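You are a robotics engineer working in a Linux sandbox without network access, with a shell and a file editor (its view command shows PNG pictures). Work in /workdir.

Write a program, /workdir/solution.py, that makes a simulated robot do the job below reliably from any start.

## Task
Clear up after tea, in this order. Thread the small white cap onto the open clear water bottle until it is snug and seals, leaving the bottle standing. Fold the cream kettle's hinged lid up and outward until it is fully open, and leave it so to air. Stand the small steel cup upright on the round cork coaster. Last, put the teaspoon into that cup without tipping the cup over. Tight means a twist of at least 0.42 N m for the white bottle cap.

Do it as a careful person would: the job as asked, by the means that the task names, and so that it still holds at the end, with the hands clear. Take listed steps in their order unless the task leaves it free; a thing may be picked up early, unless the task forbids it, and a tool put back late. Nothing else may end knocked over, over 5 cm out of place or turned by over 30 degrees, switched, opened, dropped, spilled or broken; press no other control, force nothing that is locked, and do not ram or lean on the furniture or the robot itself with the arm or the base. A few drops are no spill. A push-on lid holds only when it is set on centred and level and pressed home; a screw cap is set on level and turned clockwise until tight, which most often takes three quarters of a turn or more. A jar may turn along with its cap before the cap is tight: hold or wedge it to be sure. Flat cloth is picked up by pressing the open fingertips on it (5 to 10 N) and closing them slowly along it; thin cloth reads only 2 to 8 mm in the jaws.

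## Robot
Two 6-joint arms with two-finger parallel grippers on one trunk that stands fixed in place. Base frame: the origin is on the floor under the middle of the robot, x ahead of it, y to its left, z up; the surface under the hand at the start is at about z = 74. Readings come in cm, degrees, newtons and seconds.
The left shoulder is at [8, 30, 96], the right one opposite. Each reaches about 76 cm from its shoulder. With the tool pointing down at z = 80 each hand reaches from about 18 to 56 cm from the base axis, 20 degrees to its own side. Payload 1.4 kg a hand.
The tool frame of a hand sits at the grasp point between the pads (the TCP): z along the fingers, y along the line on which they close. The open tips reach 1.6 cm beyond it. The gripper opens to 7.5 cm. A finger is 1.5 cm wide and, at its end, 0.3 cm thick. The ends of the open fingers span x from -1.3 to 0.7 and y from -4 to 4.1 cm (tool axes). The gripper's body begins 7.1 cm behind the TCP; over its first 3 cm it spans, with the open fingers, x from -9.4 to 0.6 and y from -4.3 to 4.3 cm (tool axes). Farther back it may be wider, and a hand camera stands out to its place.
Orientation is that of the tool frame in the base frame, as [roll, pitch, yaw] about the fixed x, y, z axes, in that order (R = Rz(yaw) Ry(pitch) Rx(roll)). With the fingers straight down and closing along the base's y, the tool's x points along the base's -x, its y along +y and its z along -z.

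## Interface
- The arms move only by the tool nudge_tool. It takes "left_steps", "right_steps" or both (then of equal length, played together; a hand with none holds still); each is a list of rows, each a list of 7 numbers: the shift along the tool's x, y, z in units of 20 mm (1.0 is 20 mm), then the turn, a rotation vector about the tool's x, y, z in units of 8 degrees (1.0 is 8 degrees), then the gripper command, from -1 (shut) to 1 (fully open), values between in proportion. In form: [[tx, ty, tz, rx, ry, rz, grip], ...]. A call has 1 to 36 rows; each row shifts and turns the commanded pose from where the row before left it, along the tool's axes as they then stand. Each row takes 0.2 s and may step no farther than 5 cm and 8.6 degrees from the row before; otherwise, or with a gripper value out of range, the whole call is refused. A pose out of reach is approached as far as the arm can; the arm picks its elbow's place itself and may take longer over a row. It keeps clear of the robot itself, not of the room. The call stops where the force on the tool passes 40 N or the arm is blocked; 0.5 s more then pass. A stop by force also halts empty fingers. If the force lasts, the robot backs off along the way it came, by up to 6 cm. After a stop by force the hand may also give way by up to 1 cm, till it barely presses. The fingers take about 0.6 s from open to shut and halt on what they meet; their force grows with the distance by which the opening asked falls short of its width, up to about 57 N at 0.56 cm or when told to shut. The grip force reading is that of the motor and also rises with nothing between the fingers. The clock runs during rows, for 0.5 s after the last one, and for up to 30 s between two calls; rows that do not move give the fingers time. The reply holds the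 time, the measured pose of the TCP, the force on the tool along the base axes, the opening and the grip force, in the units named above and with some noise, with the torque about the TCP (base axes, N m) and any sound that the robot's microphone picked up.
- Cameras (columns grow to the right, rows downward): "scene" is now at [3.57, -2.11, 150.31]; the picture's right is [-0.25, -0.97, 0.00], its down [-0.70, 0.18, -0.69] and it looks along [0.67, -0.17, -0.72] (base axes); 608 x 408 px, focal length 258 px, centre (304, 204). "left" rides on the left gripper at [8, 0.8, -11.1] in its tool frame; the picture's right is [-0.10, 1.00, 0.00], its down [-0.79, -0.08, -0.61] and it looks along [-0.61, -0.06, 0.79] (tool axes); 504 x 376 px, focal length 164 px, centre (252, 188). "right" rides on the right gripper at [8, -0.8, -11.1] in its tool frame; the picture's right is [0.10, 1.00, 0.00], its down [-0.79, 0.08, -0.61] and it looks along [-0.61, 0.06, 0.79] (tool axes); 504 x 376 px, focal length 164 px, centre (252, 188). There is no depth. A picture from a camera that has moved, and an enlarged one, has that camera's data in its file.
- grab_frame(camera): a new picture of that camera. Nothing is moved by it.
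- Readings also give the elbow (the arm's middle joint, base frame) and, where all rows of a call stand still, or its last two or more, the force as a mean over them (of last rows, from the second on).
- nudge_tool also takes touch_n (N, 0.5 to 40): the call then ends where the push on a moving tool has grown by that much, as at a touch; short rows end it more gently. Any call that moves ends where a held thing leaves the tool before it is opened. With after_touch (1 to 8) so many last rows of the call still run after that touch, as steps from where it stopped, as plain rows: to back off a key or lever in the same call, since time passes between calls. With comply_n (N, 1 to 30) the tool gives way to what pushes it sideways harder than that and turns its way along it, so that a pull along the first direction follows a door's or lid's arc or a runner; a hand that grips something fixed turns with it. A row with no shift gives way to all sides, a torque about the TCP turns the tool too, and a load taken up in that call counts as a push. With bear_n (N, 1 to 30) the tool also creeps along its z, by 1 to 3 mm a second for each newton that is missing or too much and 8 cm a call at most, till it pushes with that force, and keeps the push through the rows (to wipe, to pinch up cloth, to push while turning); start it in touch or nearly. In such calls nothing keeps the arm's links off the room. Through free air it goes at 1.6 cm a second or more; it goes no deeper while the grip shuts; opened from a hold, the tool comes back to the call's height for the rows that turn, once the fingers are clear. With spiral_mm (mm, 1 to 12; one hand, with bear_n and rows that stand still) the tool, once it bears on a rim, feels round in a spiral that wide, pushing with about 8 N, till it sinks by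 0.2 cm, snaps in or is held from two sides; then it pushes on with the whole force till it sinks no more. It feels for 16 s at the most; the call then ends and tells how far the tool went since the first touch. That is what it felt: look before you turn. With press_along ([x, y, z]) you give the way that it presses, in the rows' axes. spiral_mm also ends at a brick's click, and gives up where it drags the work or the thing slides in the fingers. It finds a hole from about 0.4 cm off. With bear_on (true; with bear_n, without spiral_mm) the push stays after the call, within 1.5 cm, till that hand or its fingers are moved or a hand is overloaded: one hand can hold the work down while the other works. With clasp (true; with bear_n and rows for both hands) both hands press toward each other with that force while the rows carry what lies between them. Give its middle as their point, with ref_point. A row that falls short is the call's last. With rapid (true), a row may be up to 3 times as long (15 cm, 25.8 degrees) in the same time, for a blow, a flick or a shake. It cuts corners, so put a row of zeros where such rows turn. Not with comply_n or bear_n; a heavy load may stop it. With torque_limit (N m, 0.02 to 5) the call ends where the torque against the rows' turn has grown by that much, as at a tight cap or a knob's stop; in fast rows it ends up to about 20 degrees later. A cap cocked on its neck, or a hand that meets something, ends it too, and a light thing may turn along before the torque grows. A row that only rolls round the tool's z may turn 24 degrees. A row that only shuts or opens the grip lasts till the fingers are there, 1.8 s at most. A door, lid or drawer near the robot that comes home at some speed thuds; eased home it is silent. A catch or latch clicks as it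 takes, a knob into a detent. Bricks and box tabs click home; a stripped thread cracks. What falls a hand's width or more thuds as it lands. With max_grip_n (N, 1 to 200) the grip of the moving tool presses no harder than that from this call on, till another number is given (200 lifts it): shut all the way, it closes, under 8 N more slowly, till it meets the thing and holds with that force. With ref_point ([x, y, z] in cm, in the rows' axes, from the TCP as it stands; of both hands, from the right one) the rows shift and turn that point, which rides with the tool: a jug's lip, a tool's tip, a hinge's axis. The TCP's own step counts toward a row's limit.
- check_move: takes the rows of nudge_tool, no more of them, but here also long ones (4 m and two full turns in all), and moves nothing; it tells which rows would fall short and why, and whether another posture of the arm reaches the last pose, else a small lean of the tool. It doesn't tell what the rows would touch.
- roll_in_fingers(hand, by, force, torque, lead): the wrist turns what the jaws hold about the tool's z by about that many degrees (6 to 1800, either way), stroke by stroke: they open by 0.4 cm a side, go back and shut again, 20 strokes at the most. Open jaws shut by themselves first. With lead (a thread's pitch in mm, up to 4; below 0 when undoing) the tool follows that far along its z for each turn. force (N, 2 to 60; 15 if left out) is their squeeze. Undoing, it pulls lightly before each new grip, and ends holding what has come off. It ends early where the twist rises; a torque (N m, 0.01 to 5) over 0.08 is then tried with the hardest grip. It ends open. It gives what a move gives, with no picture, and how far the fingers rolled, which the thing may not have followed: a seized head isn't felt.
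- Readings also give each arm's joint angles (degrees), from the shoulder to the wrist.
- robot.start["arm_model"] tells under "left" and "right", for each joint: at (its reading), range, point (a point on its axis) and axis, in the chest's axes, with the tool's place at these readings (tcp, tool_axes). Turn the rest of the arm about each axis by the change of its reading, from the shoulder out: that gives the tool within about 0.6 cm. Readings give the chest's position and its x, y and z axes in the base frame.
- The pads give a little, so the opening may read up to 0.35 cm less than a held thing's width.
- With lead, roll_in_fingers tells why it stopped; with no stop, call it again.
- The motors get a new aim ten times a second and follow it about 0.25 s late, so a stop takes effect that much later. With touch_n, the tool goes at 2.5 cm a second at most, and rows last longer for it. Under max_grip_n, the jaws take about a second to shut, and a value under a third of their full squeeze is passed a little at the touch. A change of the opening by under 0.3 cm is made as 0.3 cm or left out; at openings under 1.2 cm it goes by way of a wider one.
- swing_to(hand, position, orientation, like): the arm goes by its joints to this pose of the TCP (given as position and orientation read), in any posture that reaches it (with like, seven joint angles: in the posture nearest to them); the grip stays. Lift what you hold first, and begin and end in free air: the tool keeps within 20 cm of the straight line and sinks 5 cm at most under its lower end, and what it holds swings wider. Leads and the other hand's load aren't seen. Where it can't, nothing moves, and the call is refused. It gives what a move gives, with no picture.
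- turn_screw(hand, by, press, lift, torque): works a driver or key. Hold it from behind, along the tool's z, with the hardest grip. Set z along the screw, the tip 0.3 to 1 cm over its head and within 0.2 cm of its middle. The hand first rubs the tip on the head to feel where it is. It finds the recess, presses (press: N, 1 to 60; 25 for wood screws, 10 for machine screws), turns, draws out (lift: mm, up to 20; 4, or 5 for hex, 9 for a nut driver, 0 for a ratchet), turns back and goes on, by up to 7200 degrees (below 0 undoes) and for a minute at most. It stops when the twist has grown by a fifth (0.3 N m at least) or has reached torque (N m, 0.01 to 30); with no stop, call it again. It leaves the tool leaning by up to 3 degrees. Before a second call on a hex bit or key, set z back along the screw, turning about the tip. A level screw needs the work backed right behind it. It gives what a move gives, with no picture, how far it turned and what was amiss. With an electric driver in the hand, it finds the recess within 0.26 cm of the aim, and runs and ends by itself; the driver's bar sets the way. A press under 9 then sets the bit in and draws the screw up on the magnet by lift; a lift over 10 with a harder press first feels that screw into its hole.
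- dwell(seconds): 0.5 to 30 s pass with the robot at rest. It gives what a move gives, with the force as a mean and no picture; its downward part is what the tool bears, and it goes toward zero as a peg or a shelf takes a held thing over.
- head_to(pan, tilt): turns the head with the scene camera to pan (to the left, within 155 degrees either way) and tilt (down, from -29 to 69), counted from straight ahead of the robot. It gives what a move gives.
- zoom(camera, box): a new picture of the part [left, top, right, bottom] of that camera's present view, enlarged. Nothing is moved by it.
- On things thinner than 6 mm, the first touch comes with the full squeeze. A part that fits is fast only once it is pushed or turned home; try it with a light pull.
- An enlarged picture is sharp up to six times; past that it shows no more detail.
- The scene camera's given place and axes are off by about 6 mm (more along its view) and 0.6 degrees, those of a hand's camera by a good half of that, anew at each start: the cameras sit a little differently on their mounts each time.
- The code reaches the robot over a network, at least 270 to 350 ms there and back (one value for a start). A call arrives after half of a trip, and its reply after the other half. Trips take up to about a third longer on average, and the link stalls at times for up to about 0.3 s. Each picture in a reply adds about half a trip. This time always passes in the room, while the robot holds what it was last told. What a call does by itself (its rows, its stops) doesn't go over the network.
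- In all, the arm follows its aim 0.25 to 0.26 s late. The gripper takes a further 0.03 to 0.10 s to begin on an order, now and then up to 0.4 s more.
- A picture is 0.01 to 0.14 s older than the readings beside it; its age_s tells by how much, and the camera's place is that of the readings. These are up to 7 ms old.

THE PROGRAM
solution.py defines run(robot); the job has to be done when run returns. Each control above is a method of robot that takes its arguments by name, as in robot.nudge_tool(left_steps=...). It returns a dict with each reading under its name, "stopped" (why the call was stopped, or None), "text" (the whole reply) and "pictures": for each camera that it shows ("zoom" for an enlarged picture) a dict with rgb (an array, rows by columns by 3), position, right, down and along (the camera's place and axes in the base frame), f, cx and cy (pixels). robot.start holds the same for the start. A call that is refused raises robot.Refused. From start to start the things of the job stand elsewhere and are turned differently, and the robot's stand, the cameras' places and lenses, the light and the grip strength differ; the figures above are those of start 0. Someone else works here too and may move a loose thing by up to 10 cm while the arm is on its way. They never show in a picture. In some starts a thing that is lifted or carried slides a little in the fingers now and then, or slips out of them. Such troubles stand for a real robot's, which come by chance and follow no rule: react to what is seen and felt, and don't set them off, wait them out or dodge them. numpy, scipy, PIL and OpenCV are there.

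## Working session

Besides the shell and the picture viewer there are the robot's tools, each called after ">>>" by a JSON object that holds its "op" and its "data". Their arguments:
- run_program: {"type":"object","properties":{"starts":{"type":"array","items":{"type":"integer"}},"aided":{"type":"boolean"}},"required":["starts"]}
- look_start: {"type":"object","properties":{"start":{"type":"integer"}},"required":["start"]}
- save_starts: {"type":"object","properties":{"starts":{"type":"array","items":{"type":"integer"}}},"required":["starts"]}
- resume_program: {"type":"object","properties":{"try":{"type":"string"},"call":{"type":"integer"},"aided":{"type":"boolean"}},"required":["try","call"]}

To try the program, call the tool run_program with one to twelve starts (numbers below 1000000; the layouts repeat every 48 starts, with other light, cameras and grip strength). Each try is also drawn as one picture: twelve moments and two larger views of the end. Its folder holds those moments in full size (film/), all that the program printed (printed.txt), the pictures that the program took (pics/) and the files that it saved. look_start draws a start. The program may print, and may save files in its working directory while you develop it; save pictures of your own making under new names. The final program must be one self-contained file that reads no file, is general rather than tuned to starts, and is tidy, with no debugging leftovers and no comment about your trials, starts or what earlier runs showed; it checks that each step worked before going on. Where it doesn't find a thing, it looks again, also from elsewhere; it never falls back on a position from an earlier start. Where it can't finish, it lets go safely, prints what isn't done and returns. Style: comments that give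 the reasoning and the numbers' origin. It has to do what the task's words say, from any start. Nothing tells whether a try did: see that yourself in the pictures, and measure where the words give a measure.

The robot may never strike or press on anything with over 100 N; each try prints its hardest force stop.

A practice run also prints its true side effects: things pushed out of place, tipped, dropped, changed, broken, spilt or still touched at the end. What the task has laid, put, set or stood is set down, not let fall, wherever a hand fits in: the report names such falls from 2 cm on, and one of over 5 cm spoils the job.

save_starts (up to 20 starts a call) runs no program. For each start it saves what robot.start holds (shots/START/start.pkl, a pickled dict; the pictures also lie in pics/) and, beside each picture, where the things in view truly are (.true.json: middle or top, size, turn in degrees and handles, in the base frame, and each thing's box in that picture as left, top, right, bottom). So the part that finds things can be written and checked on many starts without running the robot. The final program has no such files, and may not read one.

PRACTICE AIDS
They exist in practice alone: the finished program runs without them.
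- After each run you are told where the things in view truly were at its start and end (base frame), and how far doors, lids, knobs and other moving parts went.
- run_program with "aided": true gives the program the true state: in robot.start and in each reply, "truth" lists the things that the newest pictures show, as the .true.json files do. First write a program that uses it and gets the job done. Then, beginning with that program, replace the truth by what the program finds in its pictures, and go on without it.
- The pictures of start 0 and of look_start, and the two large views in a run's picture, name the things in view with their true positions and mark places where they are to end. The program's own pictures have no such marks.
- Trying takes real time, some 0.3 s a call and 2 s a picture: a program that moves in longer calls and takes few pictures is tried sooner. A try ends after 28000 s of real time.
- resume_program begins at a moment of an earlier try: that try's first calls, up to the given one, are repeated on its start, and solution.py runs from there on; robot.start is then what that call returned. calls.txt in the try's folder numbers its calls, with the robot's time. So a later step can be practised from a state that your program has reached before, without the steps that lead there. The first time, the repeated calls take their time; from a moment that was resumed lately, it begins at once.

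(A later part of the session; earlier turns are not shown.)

>>> {"op": "run_program", "data": {"starts": [660,661,662,663,664,665,666,667,668,669,670,671]}}

```text
start 660: the program ran to its end; ended at 522 s after 352 calls; force stops 0; side effects: none; picture: runs/094_start660/film.png
truly, at the start (base frame, cm): water bottle middle [61.5, 13.0, 82.9], turned 178.0 degrees; kettle lid middle [71.2, -4.9, 93.9], turned to -0.0 degrees (shut 0.0, open 82.0); steel cup middle [48.6, -28.6, 76.6], turned -6.0 degrees; coaster middle [45.4, 2.6, 74.3], turned 135.0 degrees; teaspoon middle [40.4, -16.6, 74.7], turned -100.0 degrees; white bottle cap middle [60.9, 21.0, 74.8], turned -180.0 degrees; battery middle [60.5, -51.0, 74.5], turned 90.0 degrees; battery middle [63.0, -51.0, 74.5], turned -100.0 degrees; used battery box middle [58.0, -60.5, 76.2], turned -180.0 degrees; wipe pack lid middle [74.5, 41.5, 79.0], turned to -0.0 degrees (shut 0.0, open 150.0); wet wipe pack middle [74.5, 41.5, 76.6], turned 112.0 degrees; drying cloth middle [77.9, -37.2, 74.1], its own corners [[88.5, -21.3, 74.2], [62.9, -26.3, 74.5], [67.7, -52.2, 74.1], [93.2, -47.1, 74.3]], 100% lying open; kettle switch middle [76.4, -14.7, 76.2], turned to -0.0 degrees (shut 0.0, open 14.0); kettle middle [74.0, -5.0, 83.8], turned 0.0 degrees
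truly, at the end (base frame, cm): water bottle middle [61.7, 13.2, 82.9], turned 176.0 degrees; kettle lid middle [76.2, -4.9, 99.6], turned to 81.8 degrees (shut 0.0, open 82.0); steel cup middle [44.8, 2.4, 77.2], turned -4.0 degrees; coaster middle [45.4, 2.6, 74.3], turned 135.0 degrees; teaspoon middle [45.1, 5.3, 79.4], turned -99.0 degrees; battery middle [60.5, -51.0, 74.5], turned 90.0 degrees; white bottle cap middle [61.7, 13.2, 91.3], turned -175.0 degrees; used battery box middle [58.0, -60.5, 76.2], turned -180.0 degrees; battery middle [63.0, -51.0, 74.5], turned -100.0 degrees
truly, parts that move: kettle lid turns from 0 (shut) to 82 (open) degrees: -0 at the start, -0 to 82 on the way, 81.8 at the end; wipe pack lid turns from 0 (shut) to 150 (open) degrees: -0 at the start, -0 to -0 on the way, -0 at the end; kettle switch turns from 0 (shut) to 14 (open) degrees: -0 at the start, -0 to -0 on the way, 0 at the end
Setback: the spoon isn't where it was.
All is done.

start 661: the program ran to its end; ended at 473 s after 298 calls; force stops 0; side effects: none; picture: runs/094_start661/film.png
truly, at the start (base frame, cm): water bottle middle [45.4, 11.7, 82.9], turned -89.0 degrees; kettle lid middle [61.3, -6.1, 93.9], turned to -0.0 degrees (shut 0.0, open 82.0); steel cup middle [39.9, -26.0, 76.6], turned 166.0 degrees; coaster middle [44.0, -5.9, 74.3], turned 135.0 degrees; teaspoon middle [30.6, -7.5, 74.7], turned -108.0 degrees; white bottle cap middle [51.0, 19.8, 74.8], turned -180.0 degrees; kettle switch middle [66.5, -15.9, 76.2], turned to -0.0 degrees (shut 0.0, open 14.0); used battery box middle [58.0, -55.5, 76.2], turned -180.0 degrees; kettle middle [64.1, -6.2, 83.8], turned 0.0 degrees; wipe pack lid middle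 [74.5, 46.5, 79.0], turned to -0.0 degrees (shut 0.0, open 150.0); wet wipe pack middle [74.5, 46.5, 76.6], turned 112.0 degrees; drying cloth middle [77.9, -32.2, 74.1], its own corners [[88.5, -16.3, 74.2], [62.9, -21.3, 74.5], [67.7, -47.2, 74.1], [93.2, -42.1, 74.3]], 100% lying open
truly, at the end (base frame, cm): water bottle middle [45.6, 12.1, 82.9], turned -93.0 degrees; kettle lid middle [66.1, -6.0, 99.6], turned to 81.8 degrees (shut 0.0, open 82.0); steel cup middle [43.6, -5.6, 77.2], turned -164.0 degrees; coaster middle [44.0, -5.9, 74.3], turned 135.0 degrees; teaspoon middle [44.7, -2.8, 79.4], turned -106.0 degrees; white bottle cap middle [45.6, 12.1, 91.3], turned -127.0 degrees; battery middle [60.5, -46.0, 74.5], turned 90.0 degrees; used battery box middle [58.0, -55.5, 76.2], turned -180.0 degrees; battery middle [63.0, -46.0, 74.5], turned -100.0 degrees
truly, parts that move: kettle lid turns from 0 (shut) to 82 (open) degrees: -0 at the start, -0 to 82 on the way, 81.8 at the end; kettle switch turns from 0 (shut) to 14 (open) degrees: -0 at the start, -0 to -0 on the way, 0 at the end; wipe pack lid turns from 0 (shut) to 150 (open) degrees: -0 at the start, -0 to -0 on the way, -0 at the end
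All is done.

start 662: the program ran to its end; ended at 584 s after 378 calls; force stops 0; side effects: none; picture: runs/094_start662/film.png
truly, at the start (base frame, cm): water bottle middle [34.7, 21.3, 82.9], turned 30.0 degrees; kettle lid middle [57.8, -4.9, 93.9], turned to -0.0 degrees (shut 0.0, open 82.0); steel cup middle [43.3, -21.8, 76.6], turned 21.0 degrees; coaster middle [40.3, 7.2, 74.3], turned 11.0 degrees; teaspoon middle [33.2, -12.7, 74.7], turned 105.0 degrees; white bottle cap middle [47.5, 21.0, 74.8], turned -180.0 degrees; kettle switch middle [63.0, -14.7, 76.2], turned to -0.0 degrees (shut 0.0, open 14.0); kettle middle [60.6, -5.0, 83.8], turned 0.0 degrees; used battery box middle [58.0, -60.5, 76.2], turned -180.0 degrees; wipe pack lid middle [74.5, 41.5, 79.0], turned to -0.0 degrees (shut 0.0, open 150.0); wet wipe pack middle [74.5, 41.5, 76.6], turned 112.0 degrees; drying cloth middle [77.9, -37.2, 74.1], its own corners [[88.5, -21.3, 74.2], [62.9, -26.3, 74.5], [67.7, -52.2, 74.1], [93.2, -47.1, 74.3]], 100% lying open
truly, at the end (base frame, cm): water bottle middle [34.8, 21.4, 82.9], turned 29.0 degrees; kettle lid middle [62.5, -4.7, 99.6], turned to 81.9 degrees (shut 0.0, open 82.0); steel cup middle [40.1, 6.9, 77.2], turned 16.0 degrees; coaster middle [40.3, 7.2, 74.3], turned 11.0 degrees; teaspoon middle [43.0, 7.1, 79.4], turned 180.0 degrees; white bottle cap middle [34.8, 21.4, 91.3], turned -132.0 degrees; battery middle [60.5, -51.0, 74.5], turned 90.0 degrees; used battery box middle [58.0, -60.5, 76.2], turned -180.0 degrees
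truly, parts that move: kettle lid turns from 0 (shut) to 82 (open) degrees: -0 at the start, -0 to 82 on the way, 81.9 at the end; kettle switch turns from 0 (shut) to 14 (open) degrees: -0 at the start, -0 to -0 on the way, 0 at the end; wipe pack lid turns from 0 (shut) to 150 (open) degrees: -0 at the start, -0 to -0 on the way, -0 at the end
Setback: the spoon isn't where it was.
Setback: the spoon slipped out of the fingers.
All is done.

start 663: the program ran to its end; ended at 523 s after 348 calls; force stops 0; side effects: none; picture: runs/094_start663/film.png
truly, at the start (base frame, cm): water bottle middle [50.6, 6.1, 82.9], turned 33.0 degrees; kettle lid middle [61.5, -9.9, 93.9], turned to -0.0 degrees (shut 0.0, open 82.0); steel cup middle [38.6, -31.8, 76.6], turned 133.0 degrees; coaster middle [43.4, -6.5, 74.3], turned -110.0 degrees; teaspoon middle [28.2, -16.5, 74.7], turned 126.0 degrees; white bottle cap middle [51.2, 16.0, 74.8], turned -180.0 degrees; kettle switch middle [66.7, -19.7, 76.2], turned to -0.0 degrees (shut 0.0, open 14.0); wipe pack lid middle [69.5, 36.5, 79.0], turned to -0.0 degrees (shut 0.0, open 150.0); kettle middle [64.3, -10.0, 83.8], turned 0.0 degrees; wet wipe pack middle [69.5, 36.5, 76.6], turned 112.0 degrees; battery middle [55.5, -56.0, 74.5], turned 90.0 degrees; battery middle [58.0, -56.0, 74.5], turned -100.0 degrees; drying cloth middle [72.9, -42.2, 74.1], its own corners [[83.5, -26.3, 74.2], [57.9, -31.3, 74.5], [62.7, -57.2, 74.1], [88.2, -52.1, 74.3]], 100% lying open; used battery box middle [53.0, -65.5, 76.2], turned -180.0 degrees
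truly, at the end (base frame, cm): water bottle middle [50.7, 6.2, 82.9], turned 34.0 degrees; kettle lid middle [66.4, -10.0, 99.6], turned to 81.7 degrees (shut 0.0, open 82.0); steel cup middle [43.0, -6.6, 77.2], turned 134.0 degrees; coaster middle [43.4, -6.5, 74.3], turned -110.0 degrees; teaspoon middle [45.8, -6.0, 79.4], turned -161.0 degrees; white bottle cap middle [50.7, 6.2, 91.3], turned 164.0 degrees; battery middle [55.5, -56.0, 74.5], turned 90.0 degrees; battery middle [58.0, -56.0, 74.5], turned -100.0 degrees; used battery box middle [53.0, -65.5, 76.2], turned -180.0 degrees
truly, parts that move: kettle lid turns from 0 (shut) to 82 (open) degrees: -0 at the start, -0 to 82 on the way, 81.7 at the end; kettle switch turns from 0 (shut) to 14 (open) degrees: -0 at the start, -0 to -0 on the way, 0 at the end; wipe pack lid turns from 0 (shut) to 150 (open) degrees: -0 at the start, -0 to -0 on the way, -0 at the end
Setback: the spoon isn't where it was.
All is done.

start 664: the program ran to its end; ended at 572 s after 375 calls; force stops 0; side effects: none; picture: runs/094_start664/film.png
truly, at the start (base frame, cm): water bottle middle [37.3, 11.7, 82.9], turned 165.0 degrees; kettle lid middle [61.7, -9.9, 93.9], turned to -0.0 degrees (shut 0.0, open 82.0); steel cup middle [53.6, -36.6, 76.6], turned -75.0 degrees; coaster middle [44.1, -6.8, 74.3], turned -121.0 degrees; teaspoon middle [34.4, -10.0, 74.7], turned -90.0 degrees; white bottle cap middle [51.4, 16.0, 74.8], turned -180.0 degrees; kettle switch middle [66.9, -19.7, 76.2], turned to -0.0 degrees (shut 0.0, open 14.0); kettle middle [64.5, -10.0, 83.8], turned 0.0 degrees; battery middle [65.5, -56.0, 74.5], turned 90.0 degrees; battery middle [68.0, -56.0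, 74.5], turned -100.0 degrees; wipe pack lid middle [79.5, 36.5, 79.0], turned to -0.0 degrees (shut 0.0, open 150.0); wet wipe pack middle [79.5, 36.5, 76.6], turned 112.0 degrees; used battery box middle [63.0, -65.5, 76.2], turned -180.0 degrees
truly, at the end (base frame, cm): water bottle middle [37.5, 11.7, 82.9], turned 167.0 degrees; kettle lid middle [66.4, -9.7, 99.6], turned to 81.8 degrees (shut 0.0, open 82.0); steel cup middle [43.4, -7.1, 77.2], turned -54.0 degrees; coaster middle [44.1, -6.8, 74.3], turned -121.0 degrees; teaspoon middle [44.5, -4.4, 79.4], turned -118.0 degrees; white bottle cap middle [37.5, 11.7, 91.3], turned 124.0 degrees
truly, parts that move: kettle lid turns from 0 (shut) to 82 (open) degrees: -0 at the start, -0 to 82 on the way, 81.8 at the end; kettle switch turns from 0 (shut) to 14 (open) degrees: -0 at the start, -0 to -0 on the way, 0 at the end; wipe pack lid turns from 0 (shut) to 150 (open) degrees: -0 at the start, -0 to -0 on the way, -0 at the end
Setback: the spoon slipped out of the fingers.
All is done.

start 665: the program ran to its end; ended at 509 s after 315 calls; force stops 0; side effects: none; picture: runs/094_start665/film.png
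truly, at the start (base frame, cm): water bottle middle [49.9, 6.2, 82.9], turned 21.0 degrees; kettle lid middle [69.0, -4.9, 93.9], turned to -0.0 degrees (shut 0.0, open 82.0); steel cup middle [55.5, -31.2, 76.6], turned 63.0 degrees; coaster middle [46.0, -6.3, 74.3], turned 83.0 degrees; teaspoon middle [31.8, 0.7, 74.7], turned -129.0 degrees; white bottle cap middle [58.7, 21.0, 74.8], turned -180.0 degrees; battery middle [60.5, -51.0, 74.5], turned 90.0 degrees; battery middle [63.0, -51.0, 74.5], turned -100.0 degrees; used battery box middle [58.0, -60.5, 76.2], turned -180.0 degrees; wipe pack lid middle [74.5, 41.5, 79.0], turned to -0.0 degrees (shut 0.0, open 150.0); wet wipe pack middle [74.5, 41.5, 76.6], turned 112.0 degrees; kettle switch middle [74.2, -14.7, 76.2], turned to -0.0 degrees (shut 0.0, open 14.0); kettle middle [71.8, -5.0, 83.8], turned 0.0 degrees; drying cloth middle [77.9, -37.2, 74.1], its own corners [[88.5, -21.3, 74.2], [62.9, -26.3, 74.5], [67.7, -52.2, 74.1], [93.2, -47.1, 74.3]], 100% lying open
truly, at the end (base frame, cm): water bottle middle [50.0, 6.4, 82.9], turned 18.0 degrees; kettle lid middle [74.4, -5.3, 99.6], turned to 81.7 degrees (shut 0.0, open 82.0); steel cup middle [45.8, -6.4, 77.2], turned 63.0 degrees; coaster middle [46.0, -6.3, 74.3], turned 83.0 degrees; teaspoon middle [48.6, -7.3, 79.4], turned 165.0 degrees; white bottle cap middle [50.0, 6.4, 91.3], turned 112.0 degrees; battery middle [60.5, -51.0, 74.5], turned 90.0 degrees; used battery box middle [58.0, -60.5, 76.2], turned -180.0 degrees; battery middle [63.0, -51.0, 74.5], turned -100.0 degrees
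truly, parts that move: kettle lid turns from 0 (shut) to 82 (open) degrees: -0 at the start, -0 to 82 on the way, 81.7 at the end; wipe pack lid turns from 0 (shut) to 150 (open) degrees: -0 at the start, -0 to -0 on the way, -0 at the end; kettle switch turns from 0 (shut) to 14 (open) degrees: -0 at the start, -0 to -0 on the way, 0 at the end
All is done.

start 666: the program ran to its end; ended at 542 s after 354 calls; force stops 0; side effects: none; picture: runs/094_start666/film.png
truly, at the start (base frame, cm): water bottle middle [52.9, 3.5, 82.9], turned 32.0 degrees; kettle lid middle [61.3, -10.2, 93.9], turned to -0.0 degrees (shut 0.0, open 82.0); steel cup middle [44.6, -35.5, 76.6], turned -77.0 degrees; coaster middle [33.6, -20.8, 74.3], turned -176.0 degrees; teaspoon middle [37.3, 0.8, 74.7], turned 29.0 degrees; white bottle cap middle [51.0, 15.7, 74.8], turned -180.0 degrees; kettle switch middle [66.5, -20.0, 76.2], turned to -0.0 degrees (shut 0.0, open 14.0); kettle middle [64.1, -10.3, 83.8], turned 0.0 degrees; battery middle [60.5, -51.0, 74.5], turned 90.0 degrees; used battery box middle [58.0, -60.5, 76.2], turned -180.0 degrees; wipe pack lid middle [74.5, 41.5, 79.0], turned to -0.0 degrees (shut 0.0, open 150.0); wet wipe pack middle [74.5, 41.5, 76.6], turned 112.0 degrees; drying cloth middle [77.9, -37.2, 74.1], its own corners [[88.5, -21.3, 74.2], [62.9, -26.3, 74.5], [67.7, -52.2, 74.1], [93.2, -47.1, 74.3]], 100% lying open
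truly, at the end (base frame, cm): water bottle middle [53.0, 3.4, 82.9], turned 30.0 degrees; kettle lid middle [66.2, -10.3, 99.6], turned to 81.8 degrees (shut 0.0, open 82.0); steel cup middle [33.1, -21.3, 77.2], turned -78.0 degrees; coaster middle [33.6, -20.8, 74.3], turned -176.0 degrees; teaspoon middle [31.6, -18.9, 79.4], turned -63.0 degrees; battery middle [60.5, -51.0, 74.5], turned 90.0 degrees; white bottle cap middle [53.0, 3.4, 91.3], turned 116.0 degrees; used battery box middle [58.0, -60.5, 76.2], turned -180.0 degrees; battery middle [63.0, -51.0, 74.5], turned -100.0 degrees
truly, parts that move: kettle lid turns from 0 (shut) to 82 (open) degrees: -0 at the start, -0 to 82 on the way, 81.8 at the end; kettle switch turns from 0 (shut) to 14 (open) degrees: -0 at the start, -0 to -0 on the way, 0 at the end; wipe pack lid turns from 0 (shut) to 150 (open) degrees: -0 at the start, -0 to -0 on the way, -0 at the end
Setback: the spoon isn't where it was.
All is done.

start 667: the program ran to its end; ended at 460 s after 296 calls; force stops 0; side effects: none; picture: runs/094_start667/film.png
truly, at the start (base frame, cm): water bottle middle [39.3, 7.3, 82.9], turned -60.0 degrees; kettle lid middle [62.8, -9.9, 93.9], turned to -0.0 degrees (shut 0.0, open 82.0); steel cup middle [48.3, -32.0, 76.6], turned -180.0 degrees; coaster middle [48.3, -15.0, 74.3], turned 0.0 degrees; teaspoon middle [33.5, -11.9, 74.7], turned -116.0 degrees; white bottle cap middle [52.5, 16.0, 74.8], turned -180.0 degrees; kettle switch middle [68.0, -19.7, 76.2], turned to -0.0 degrees (shut 0.0, open 14.0); kettle middle [65.6, -10.0, 83.8], turned 0.0 degrees; battery middle [65.5, -56.0, 74.5], turned 90.0 degrees; wipe pack lid middle [79.5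, 36.5, 79.0], turned to -0.0 degrees (shut 0.0, open 150.0); wet wipe pack middle [79.5, 36.5, 76.6], turned 112.0 degrees; used battery box middle [63.0, -65.5, 76.2], turned -180.0 degrees
truly, at the end (base frame, cm): water bottle middle [39.3, 7.7, 82.9], turned -60.0 degrees; kettle lid middle [67.5, -9.8, 99.6], turned to 81.8 degrees (shut 0.0, open 82.0); steel cup middle [48.0, -15.0, 77.2], turned -180.0 degrees; coaster middle [48.3, -15.0, 74.3], turned 0.0 degrees; teaspoon middle [49.9, -17.3, 79.4], turned 135.0 degrees; white bottle cap middle [39.3, 7.7, 91.3], turned 59.0 degrees
truly, parts that move: kettle lid turns from 0 (shut) to 82 (open) degrees: -0 at the start, -0 to 82 on the way, 81.8 at the end; kettle switch turns from 0 (shut) to 14 (open) degrees: -0 at the start, -0 to -0 on the way, 0 at the end; wipe pack lid turns from 0 (shut) to 150 (open) degrees: -0 at the start, -0 to -0 on the way, -0 at the end
All is done.

start 668: the program ran to its end; ended at 527 s after 339 calls; force stops 0; side effects: none; picture: runs/094_start668/film.png
truly, at the start (base frame, cm): water bottle middle [38.6, 7.3, 82.9], turned -149.0 degrees; kettle lid middle [65.4, -9.9, 93.9], turned to -0.0 degrees (shut 0.0, open 82.0); steel cup middle [57.6, -34.6, 76.6], turned 148.0 degrees; coaster middle [49.0, -6.2, 74.3], turned 18.0 degrees; teaspoon middle [37.6, -22.9, 74.7], turned -86.0 degrees; white bottle cap middle [55.1, 16.0, 74.8], turned -180.0 degrees; kettle switch middle [70.6, -19.7, 76.2], turned to -0.0 degrees (shut 0.0, open 14.0); kettle middle [68.2, -10.0, 83.8], turned 0.0 degrees; battery middle [60.5, -56.0, 74.5], turned 90.0 degrees; wipe pack lid middle [74.5, 36.5, 79.0], turned to -0.0 degrees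 (shut 0.0, open 150.0); battery middle [63.0, -56.0, 74.5], turned -100.0 degrees; wet wipe pack middle [74.5, 36.5, 76.6], turned 112.0 degrees; used battery box middle [58.0, -65.5, 76.2], turned -180.0 degrees; drying cloth middle [77.9, -42.2, 74.1], its own corners [[88.5, -26.3, 74.2], [62.9, -31.3, 74.5], [67.7, -57.2, 74.1], [93.2, -52.1, 74.3]], 100% lying open
truly, at the end (base frame, cm): water bottle middle [38.6, 7.5, 82.9], turned -145.0 degrees; kettle lid middle [70.4, -10.2, 99.6], turned to 81.8 degrees (shut 0.0, open 82.0); steel cup middle [48.7, -5.8, 77.2], turned 165.0 degrees; coaster middle [49.0, -6.2, 74.3], turned 18.0 degrees; teaspoon middle [50.0, -3.2, 79.5], turned -127.0 degrees; white bottle cap middle [38.6, 7.5, 91.3], turned 63.0 degrees; battery middle [60.5, -56.0, 74.5], turned 90.0 degrees
truly, parts that move: kettle lid turns from 0 (shut) to 82 (open) degrees: -0 at the start, -0 to 82 on the way, 81.8 at the end; kettle switch turns from 0 (shut) to 14 (open) degrees: -0 at the start, -0 to -0 on the way, 0 at the end; wipe pack lid turns from 0 (shut) to 150 (open) degrees: -0 at the start, -0 to -0 on the way, -0 at the end
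Setback: the spoon isn't where it was.
All is done.

start 669: the program ran to its end; ended at 516 s after 345 calls; force stops 0; side effects: none; picture: runs/094_start669/film.png
truly, at the start (base frame, cm): water bottle middle [51.3, 2.0, 82.9], turned -129.0 degrees; kettle lid middle [69.9, -9.9, 93.9], turned to -0.0 degrees (shut 0.0, open 82.0); steel cup middle [51.2, -29.5, 76.6], turned 22.0 degrees; coaster middle [53.9, -13.7, 74.3], turned -23.0 degrees; teaspoon middle [34.4, -8.2, 74.7], turned 136.0 degrees; white bottle cap middle [59.6, 16.0, 74.8], turned -180.0 degrees; battery middle [60.5, -56.0, 74.5], turned 90.0 degrees; wipe pack lid middle [74.5, 36.5, 79.0], turned to -0.0 degrees (shut 0.0, open 150.0); wet wipe pack middle [74.5, 36.5, 76.6], turned 112.0 degrees; battery middle [63.0, -56.0, 74.5], turned -100.0 degrees; kettle middle [72.7, -10.0, 83.8], turned 0.0 degrees; kettle switch middle [75.1, -19.7, 76.2], turned to -0.0 degrees (shut 0.0, open 14.0); used battery box middle [58.0, -65.5, 76.2], turned -180.0 degrees; drying cloth middle [77.9, -42.2, 74.1], its own corners [[88.5, -26.3, 74.2], [62.9, -31.3, 74.5], [67.7, -57.2, 74.1], [93.2, -52.1, 74.3]], 100% lying open
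truly, at the end (base frame, cm): water bottle middle [51.6, 2.2, 82.9], turned -131.0 degrees; kettle lid middle [75.0, -10.1, 99.6], turned to 81.9 degrees (shut 0.0, open 82.0); steel cup middle [53.7, -13.8, 77.2], turned 23.0 degrees; coaster middle [53.9, -13.7, 74.3], turned -24.0 degrees; teaspoon middle [56.0, -16.2, 79.7], turned 135.0 degrees; white bottle cap middle [51.6, 2.2, 91.3], turned 116.0 degrees
truly, parts that move: kettle lid turns from 0 (shut) to 82 (open) degrees: -0 at the start, -0 to 82 on the way, 81.9 at the end; wipe pack lid turns from 0 (shut) to 150 (open) degrees: -0 at the start, -0 to -0 on the way, -0 at the end; kettle switch turns from 0 (shut) to 14 (open) degrees: -0 at the start, -0 to -0 on the way, 0 at the end
Setback: the cup isn't where it was.
All is done.

start 670: the program ran to its end; ended at 447 s after 290 calls; force stops 0; side effects: none; picture: runs/094_start670/film.png
truly, at the start (base frame, cm): water bottle middle [46.0, 18.7, 82.9], turned -62.0 degrees; kettle lid middle [71.3, -5.6, 93.9], turned to -0.0 degrees (shut 0.0, open 82.0); steel cup middle [42.1, -22.9, 76.6], turned 73.0 degrees; coaster middle [53.1, -5.2, 74.3], turned 70.0 degrees; teaspoon middle [43.0, -8.1, 74.7], turned -92.0 degrees; white bottle cap middle [61.0, 20.3, 74.8], turned -180.0 degrees; kettle switch middle [76.5, -15.4, 76.2], turned to -0.0 degrees (shut 0.0, open 14.0); kettle middle [74.1, -5.7, 83.8], turned 0.0 degrees
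truly, at the end (base frame, cm): water bottle middle [46.3, 18.6, 82.9], turned -62.0 degrees; kettle lid middle [76.2, -5.6, 99.6], turned to 81.8 degrees (shut 0.0, open 82.0); steel cup middle [52.8, -5.2, 77.2], turned 72.0 degrees; coaster middle [53.1, -5.2, 74.3], turned 70.0 degrees; teaspoon middle [53.5, -2.4, 79.4], turned -107.0 degrees; white bottle cap middle [46.3, 18.6, 91.3], turned 116.0 degrees
truly, parts that move: kettle lid turns from 0 (shut) to 82 (open) degrees: -0 at the start, -0 to 82 on the way, 81.8 at the end; kettle switch turns from 0 (shut) to 14 (open) degrees: -0 at the start, -0 to -0 on the way, 0 at the end; wipe pack lid turns from 0 (shut) to 150 (open) degrees: -0 at the start, -0 to -0 on the way, -0 at the end
All is done.

start 671: the program ran to its end; ended at 487 s after 306 calls; force stops 0; side effects: none; picture: runs/094_start671/film.png
truly, at the start (base frame, cm): water bottle middle [36.8, 17.0, 82.9], turned 16.0 degrees; kettle lid middle [61.3, -3.5, 93.9], turned to -0.0 degrees (shut 0.0, open 82.0); steel cup middle [46.4, -21.4, 76.6], turned -48.0 degrees; coaster middle [45.0, -4.6, 74.3], turned 87.0 degrees; teaspoon middle [29.7, -8.2, 74.7], turned -74.0 degrees; white bottle cap middle [51.0, 22.4, 74.8], turned -180.0 degrees; kettle switch middle [66.5, -13.3, 76.2], turned to -0.0 degrees (shut 0.0, open 14.0); battery middle [60.5, -56.0, 74.5], turned 90.0 degrees; kettle middle [64.1, -3.6, 83.8], turned 0.0 degrees; wipe pack lid middle [74.5, 36.5, 79.0], turned to -0.0 degrees (shut 0.0, open 150.0); battery middle [63.0, -56.0, 74.5], turned -100.0 degrees; wet wipe pack middle [74.5, 36.5, 76.6], turned 112.0 degrees; used battery box middle [58.0, -65.5, 76.2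], turned -180.0 degrees; drying cloth middle [77.9, -42.2, 74.1], its own corners [[88.5, -26.3, 74.2], [62.9, -31.3, 74.5], [67.7, -57.2, 74.1], [93.2, -52.1, 74.3]], 100% lying open
truly, at the end (base frame, cm): water bottle middle [37.1, 17.0, 82.9], turned 18.0 degrees; kettle lid middle [66.3, -3.7, 99.6], turned to 81.9 degrees (shut 0.0, open 82.0); steel cup middle [44.1, -4.9, 77.2], turned -48.0 degrees; coaster middle [45.0, -4.6, 74.3], turned 87.0 degrees; teaspoon middle [44.8, -2.0, 79.4], turned -105.0 degrees; white bottle cap middle [37.1, 17.0, 91.3], turned -176.0 degrees; battery middle [60.5, -56.0, 74.5], turned 90.0 degrees
truly, parts that move: kettle lid turns from 0 (shut) to 82 (open) degrees: -0 at the start, -0 to 82 on the way, 81.9 at the end; kettle switch turns from 0 (shut) to 14 (open) degrees: -0 at the start, -0 to -0 on the way, 0 at the end; wipe pack lid turns from 0 (shut) to 150 (open) degrees: -0 at the start, -0 to -0 on the way, -0 at the end
All is done.
```

```bash
cd /workdir && cmp solution.py dev/final_v19.py && echo same && python3 dev/lint.py; wc solution.py; grep -n -i -E "open\(|pickle|truth|start [0-9]|trial|earlier run|debug" solution.py | head -20
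```

```text
same
undefined []
 1901 11952 93065 solution.py
1694:def is_open(rig):
```

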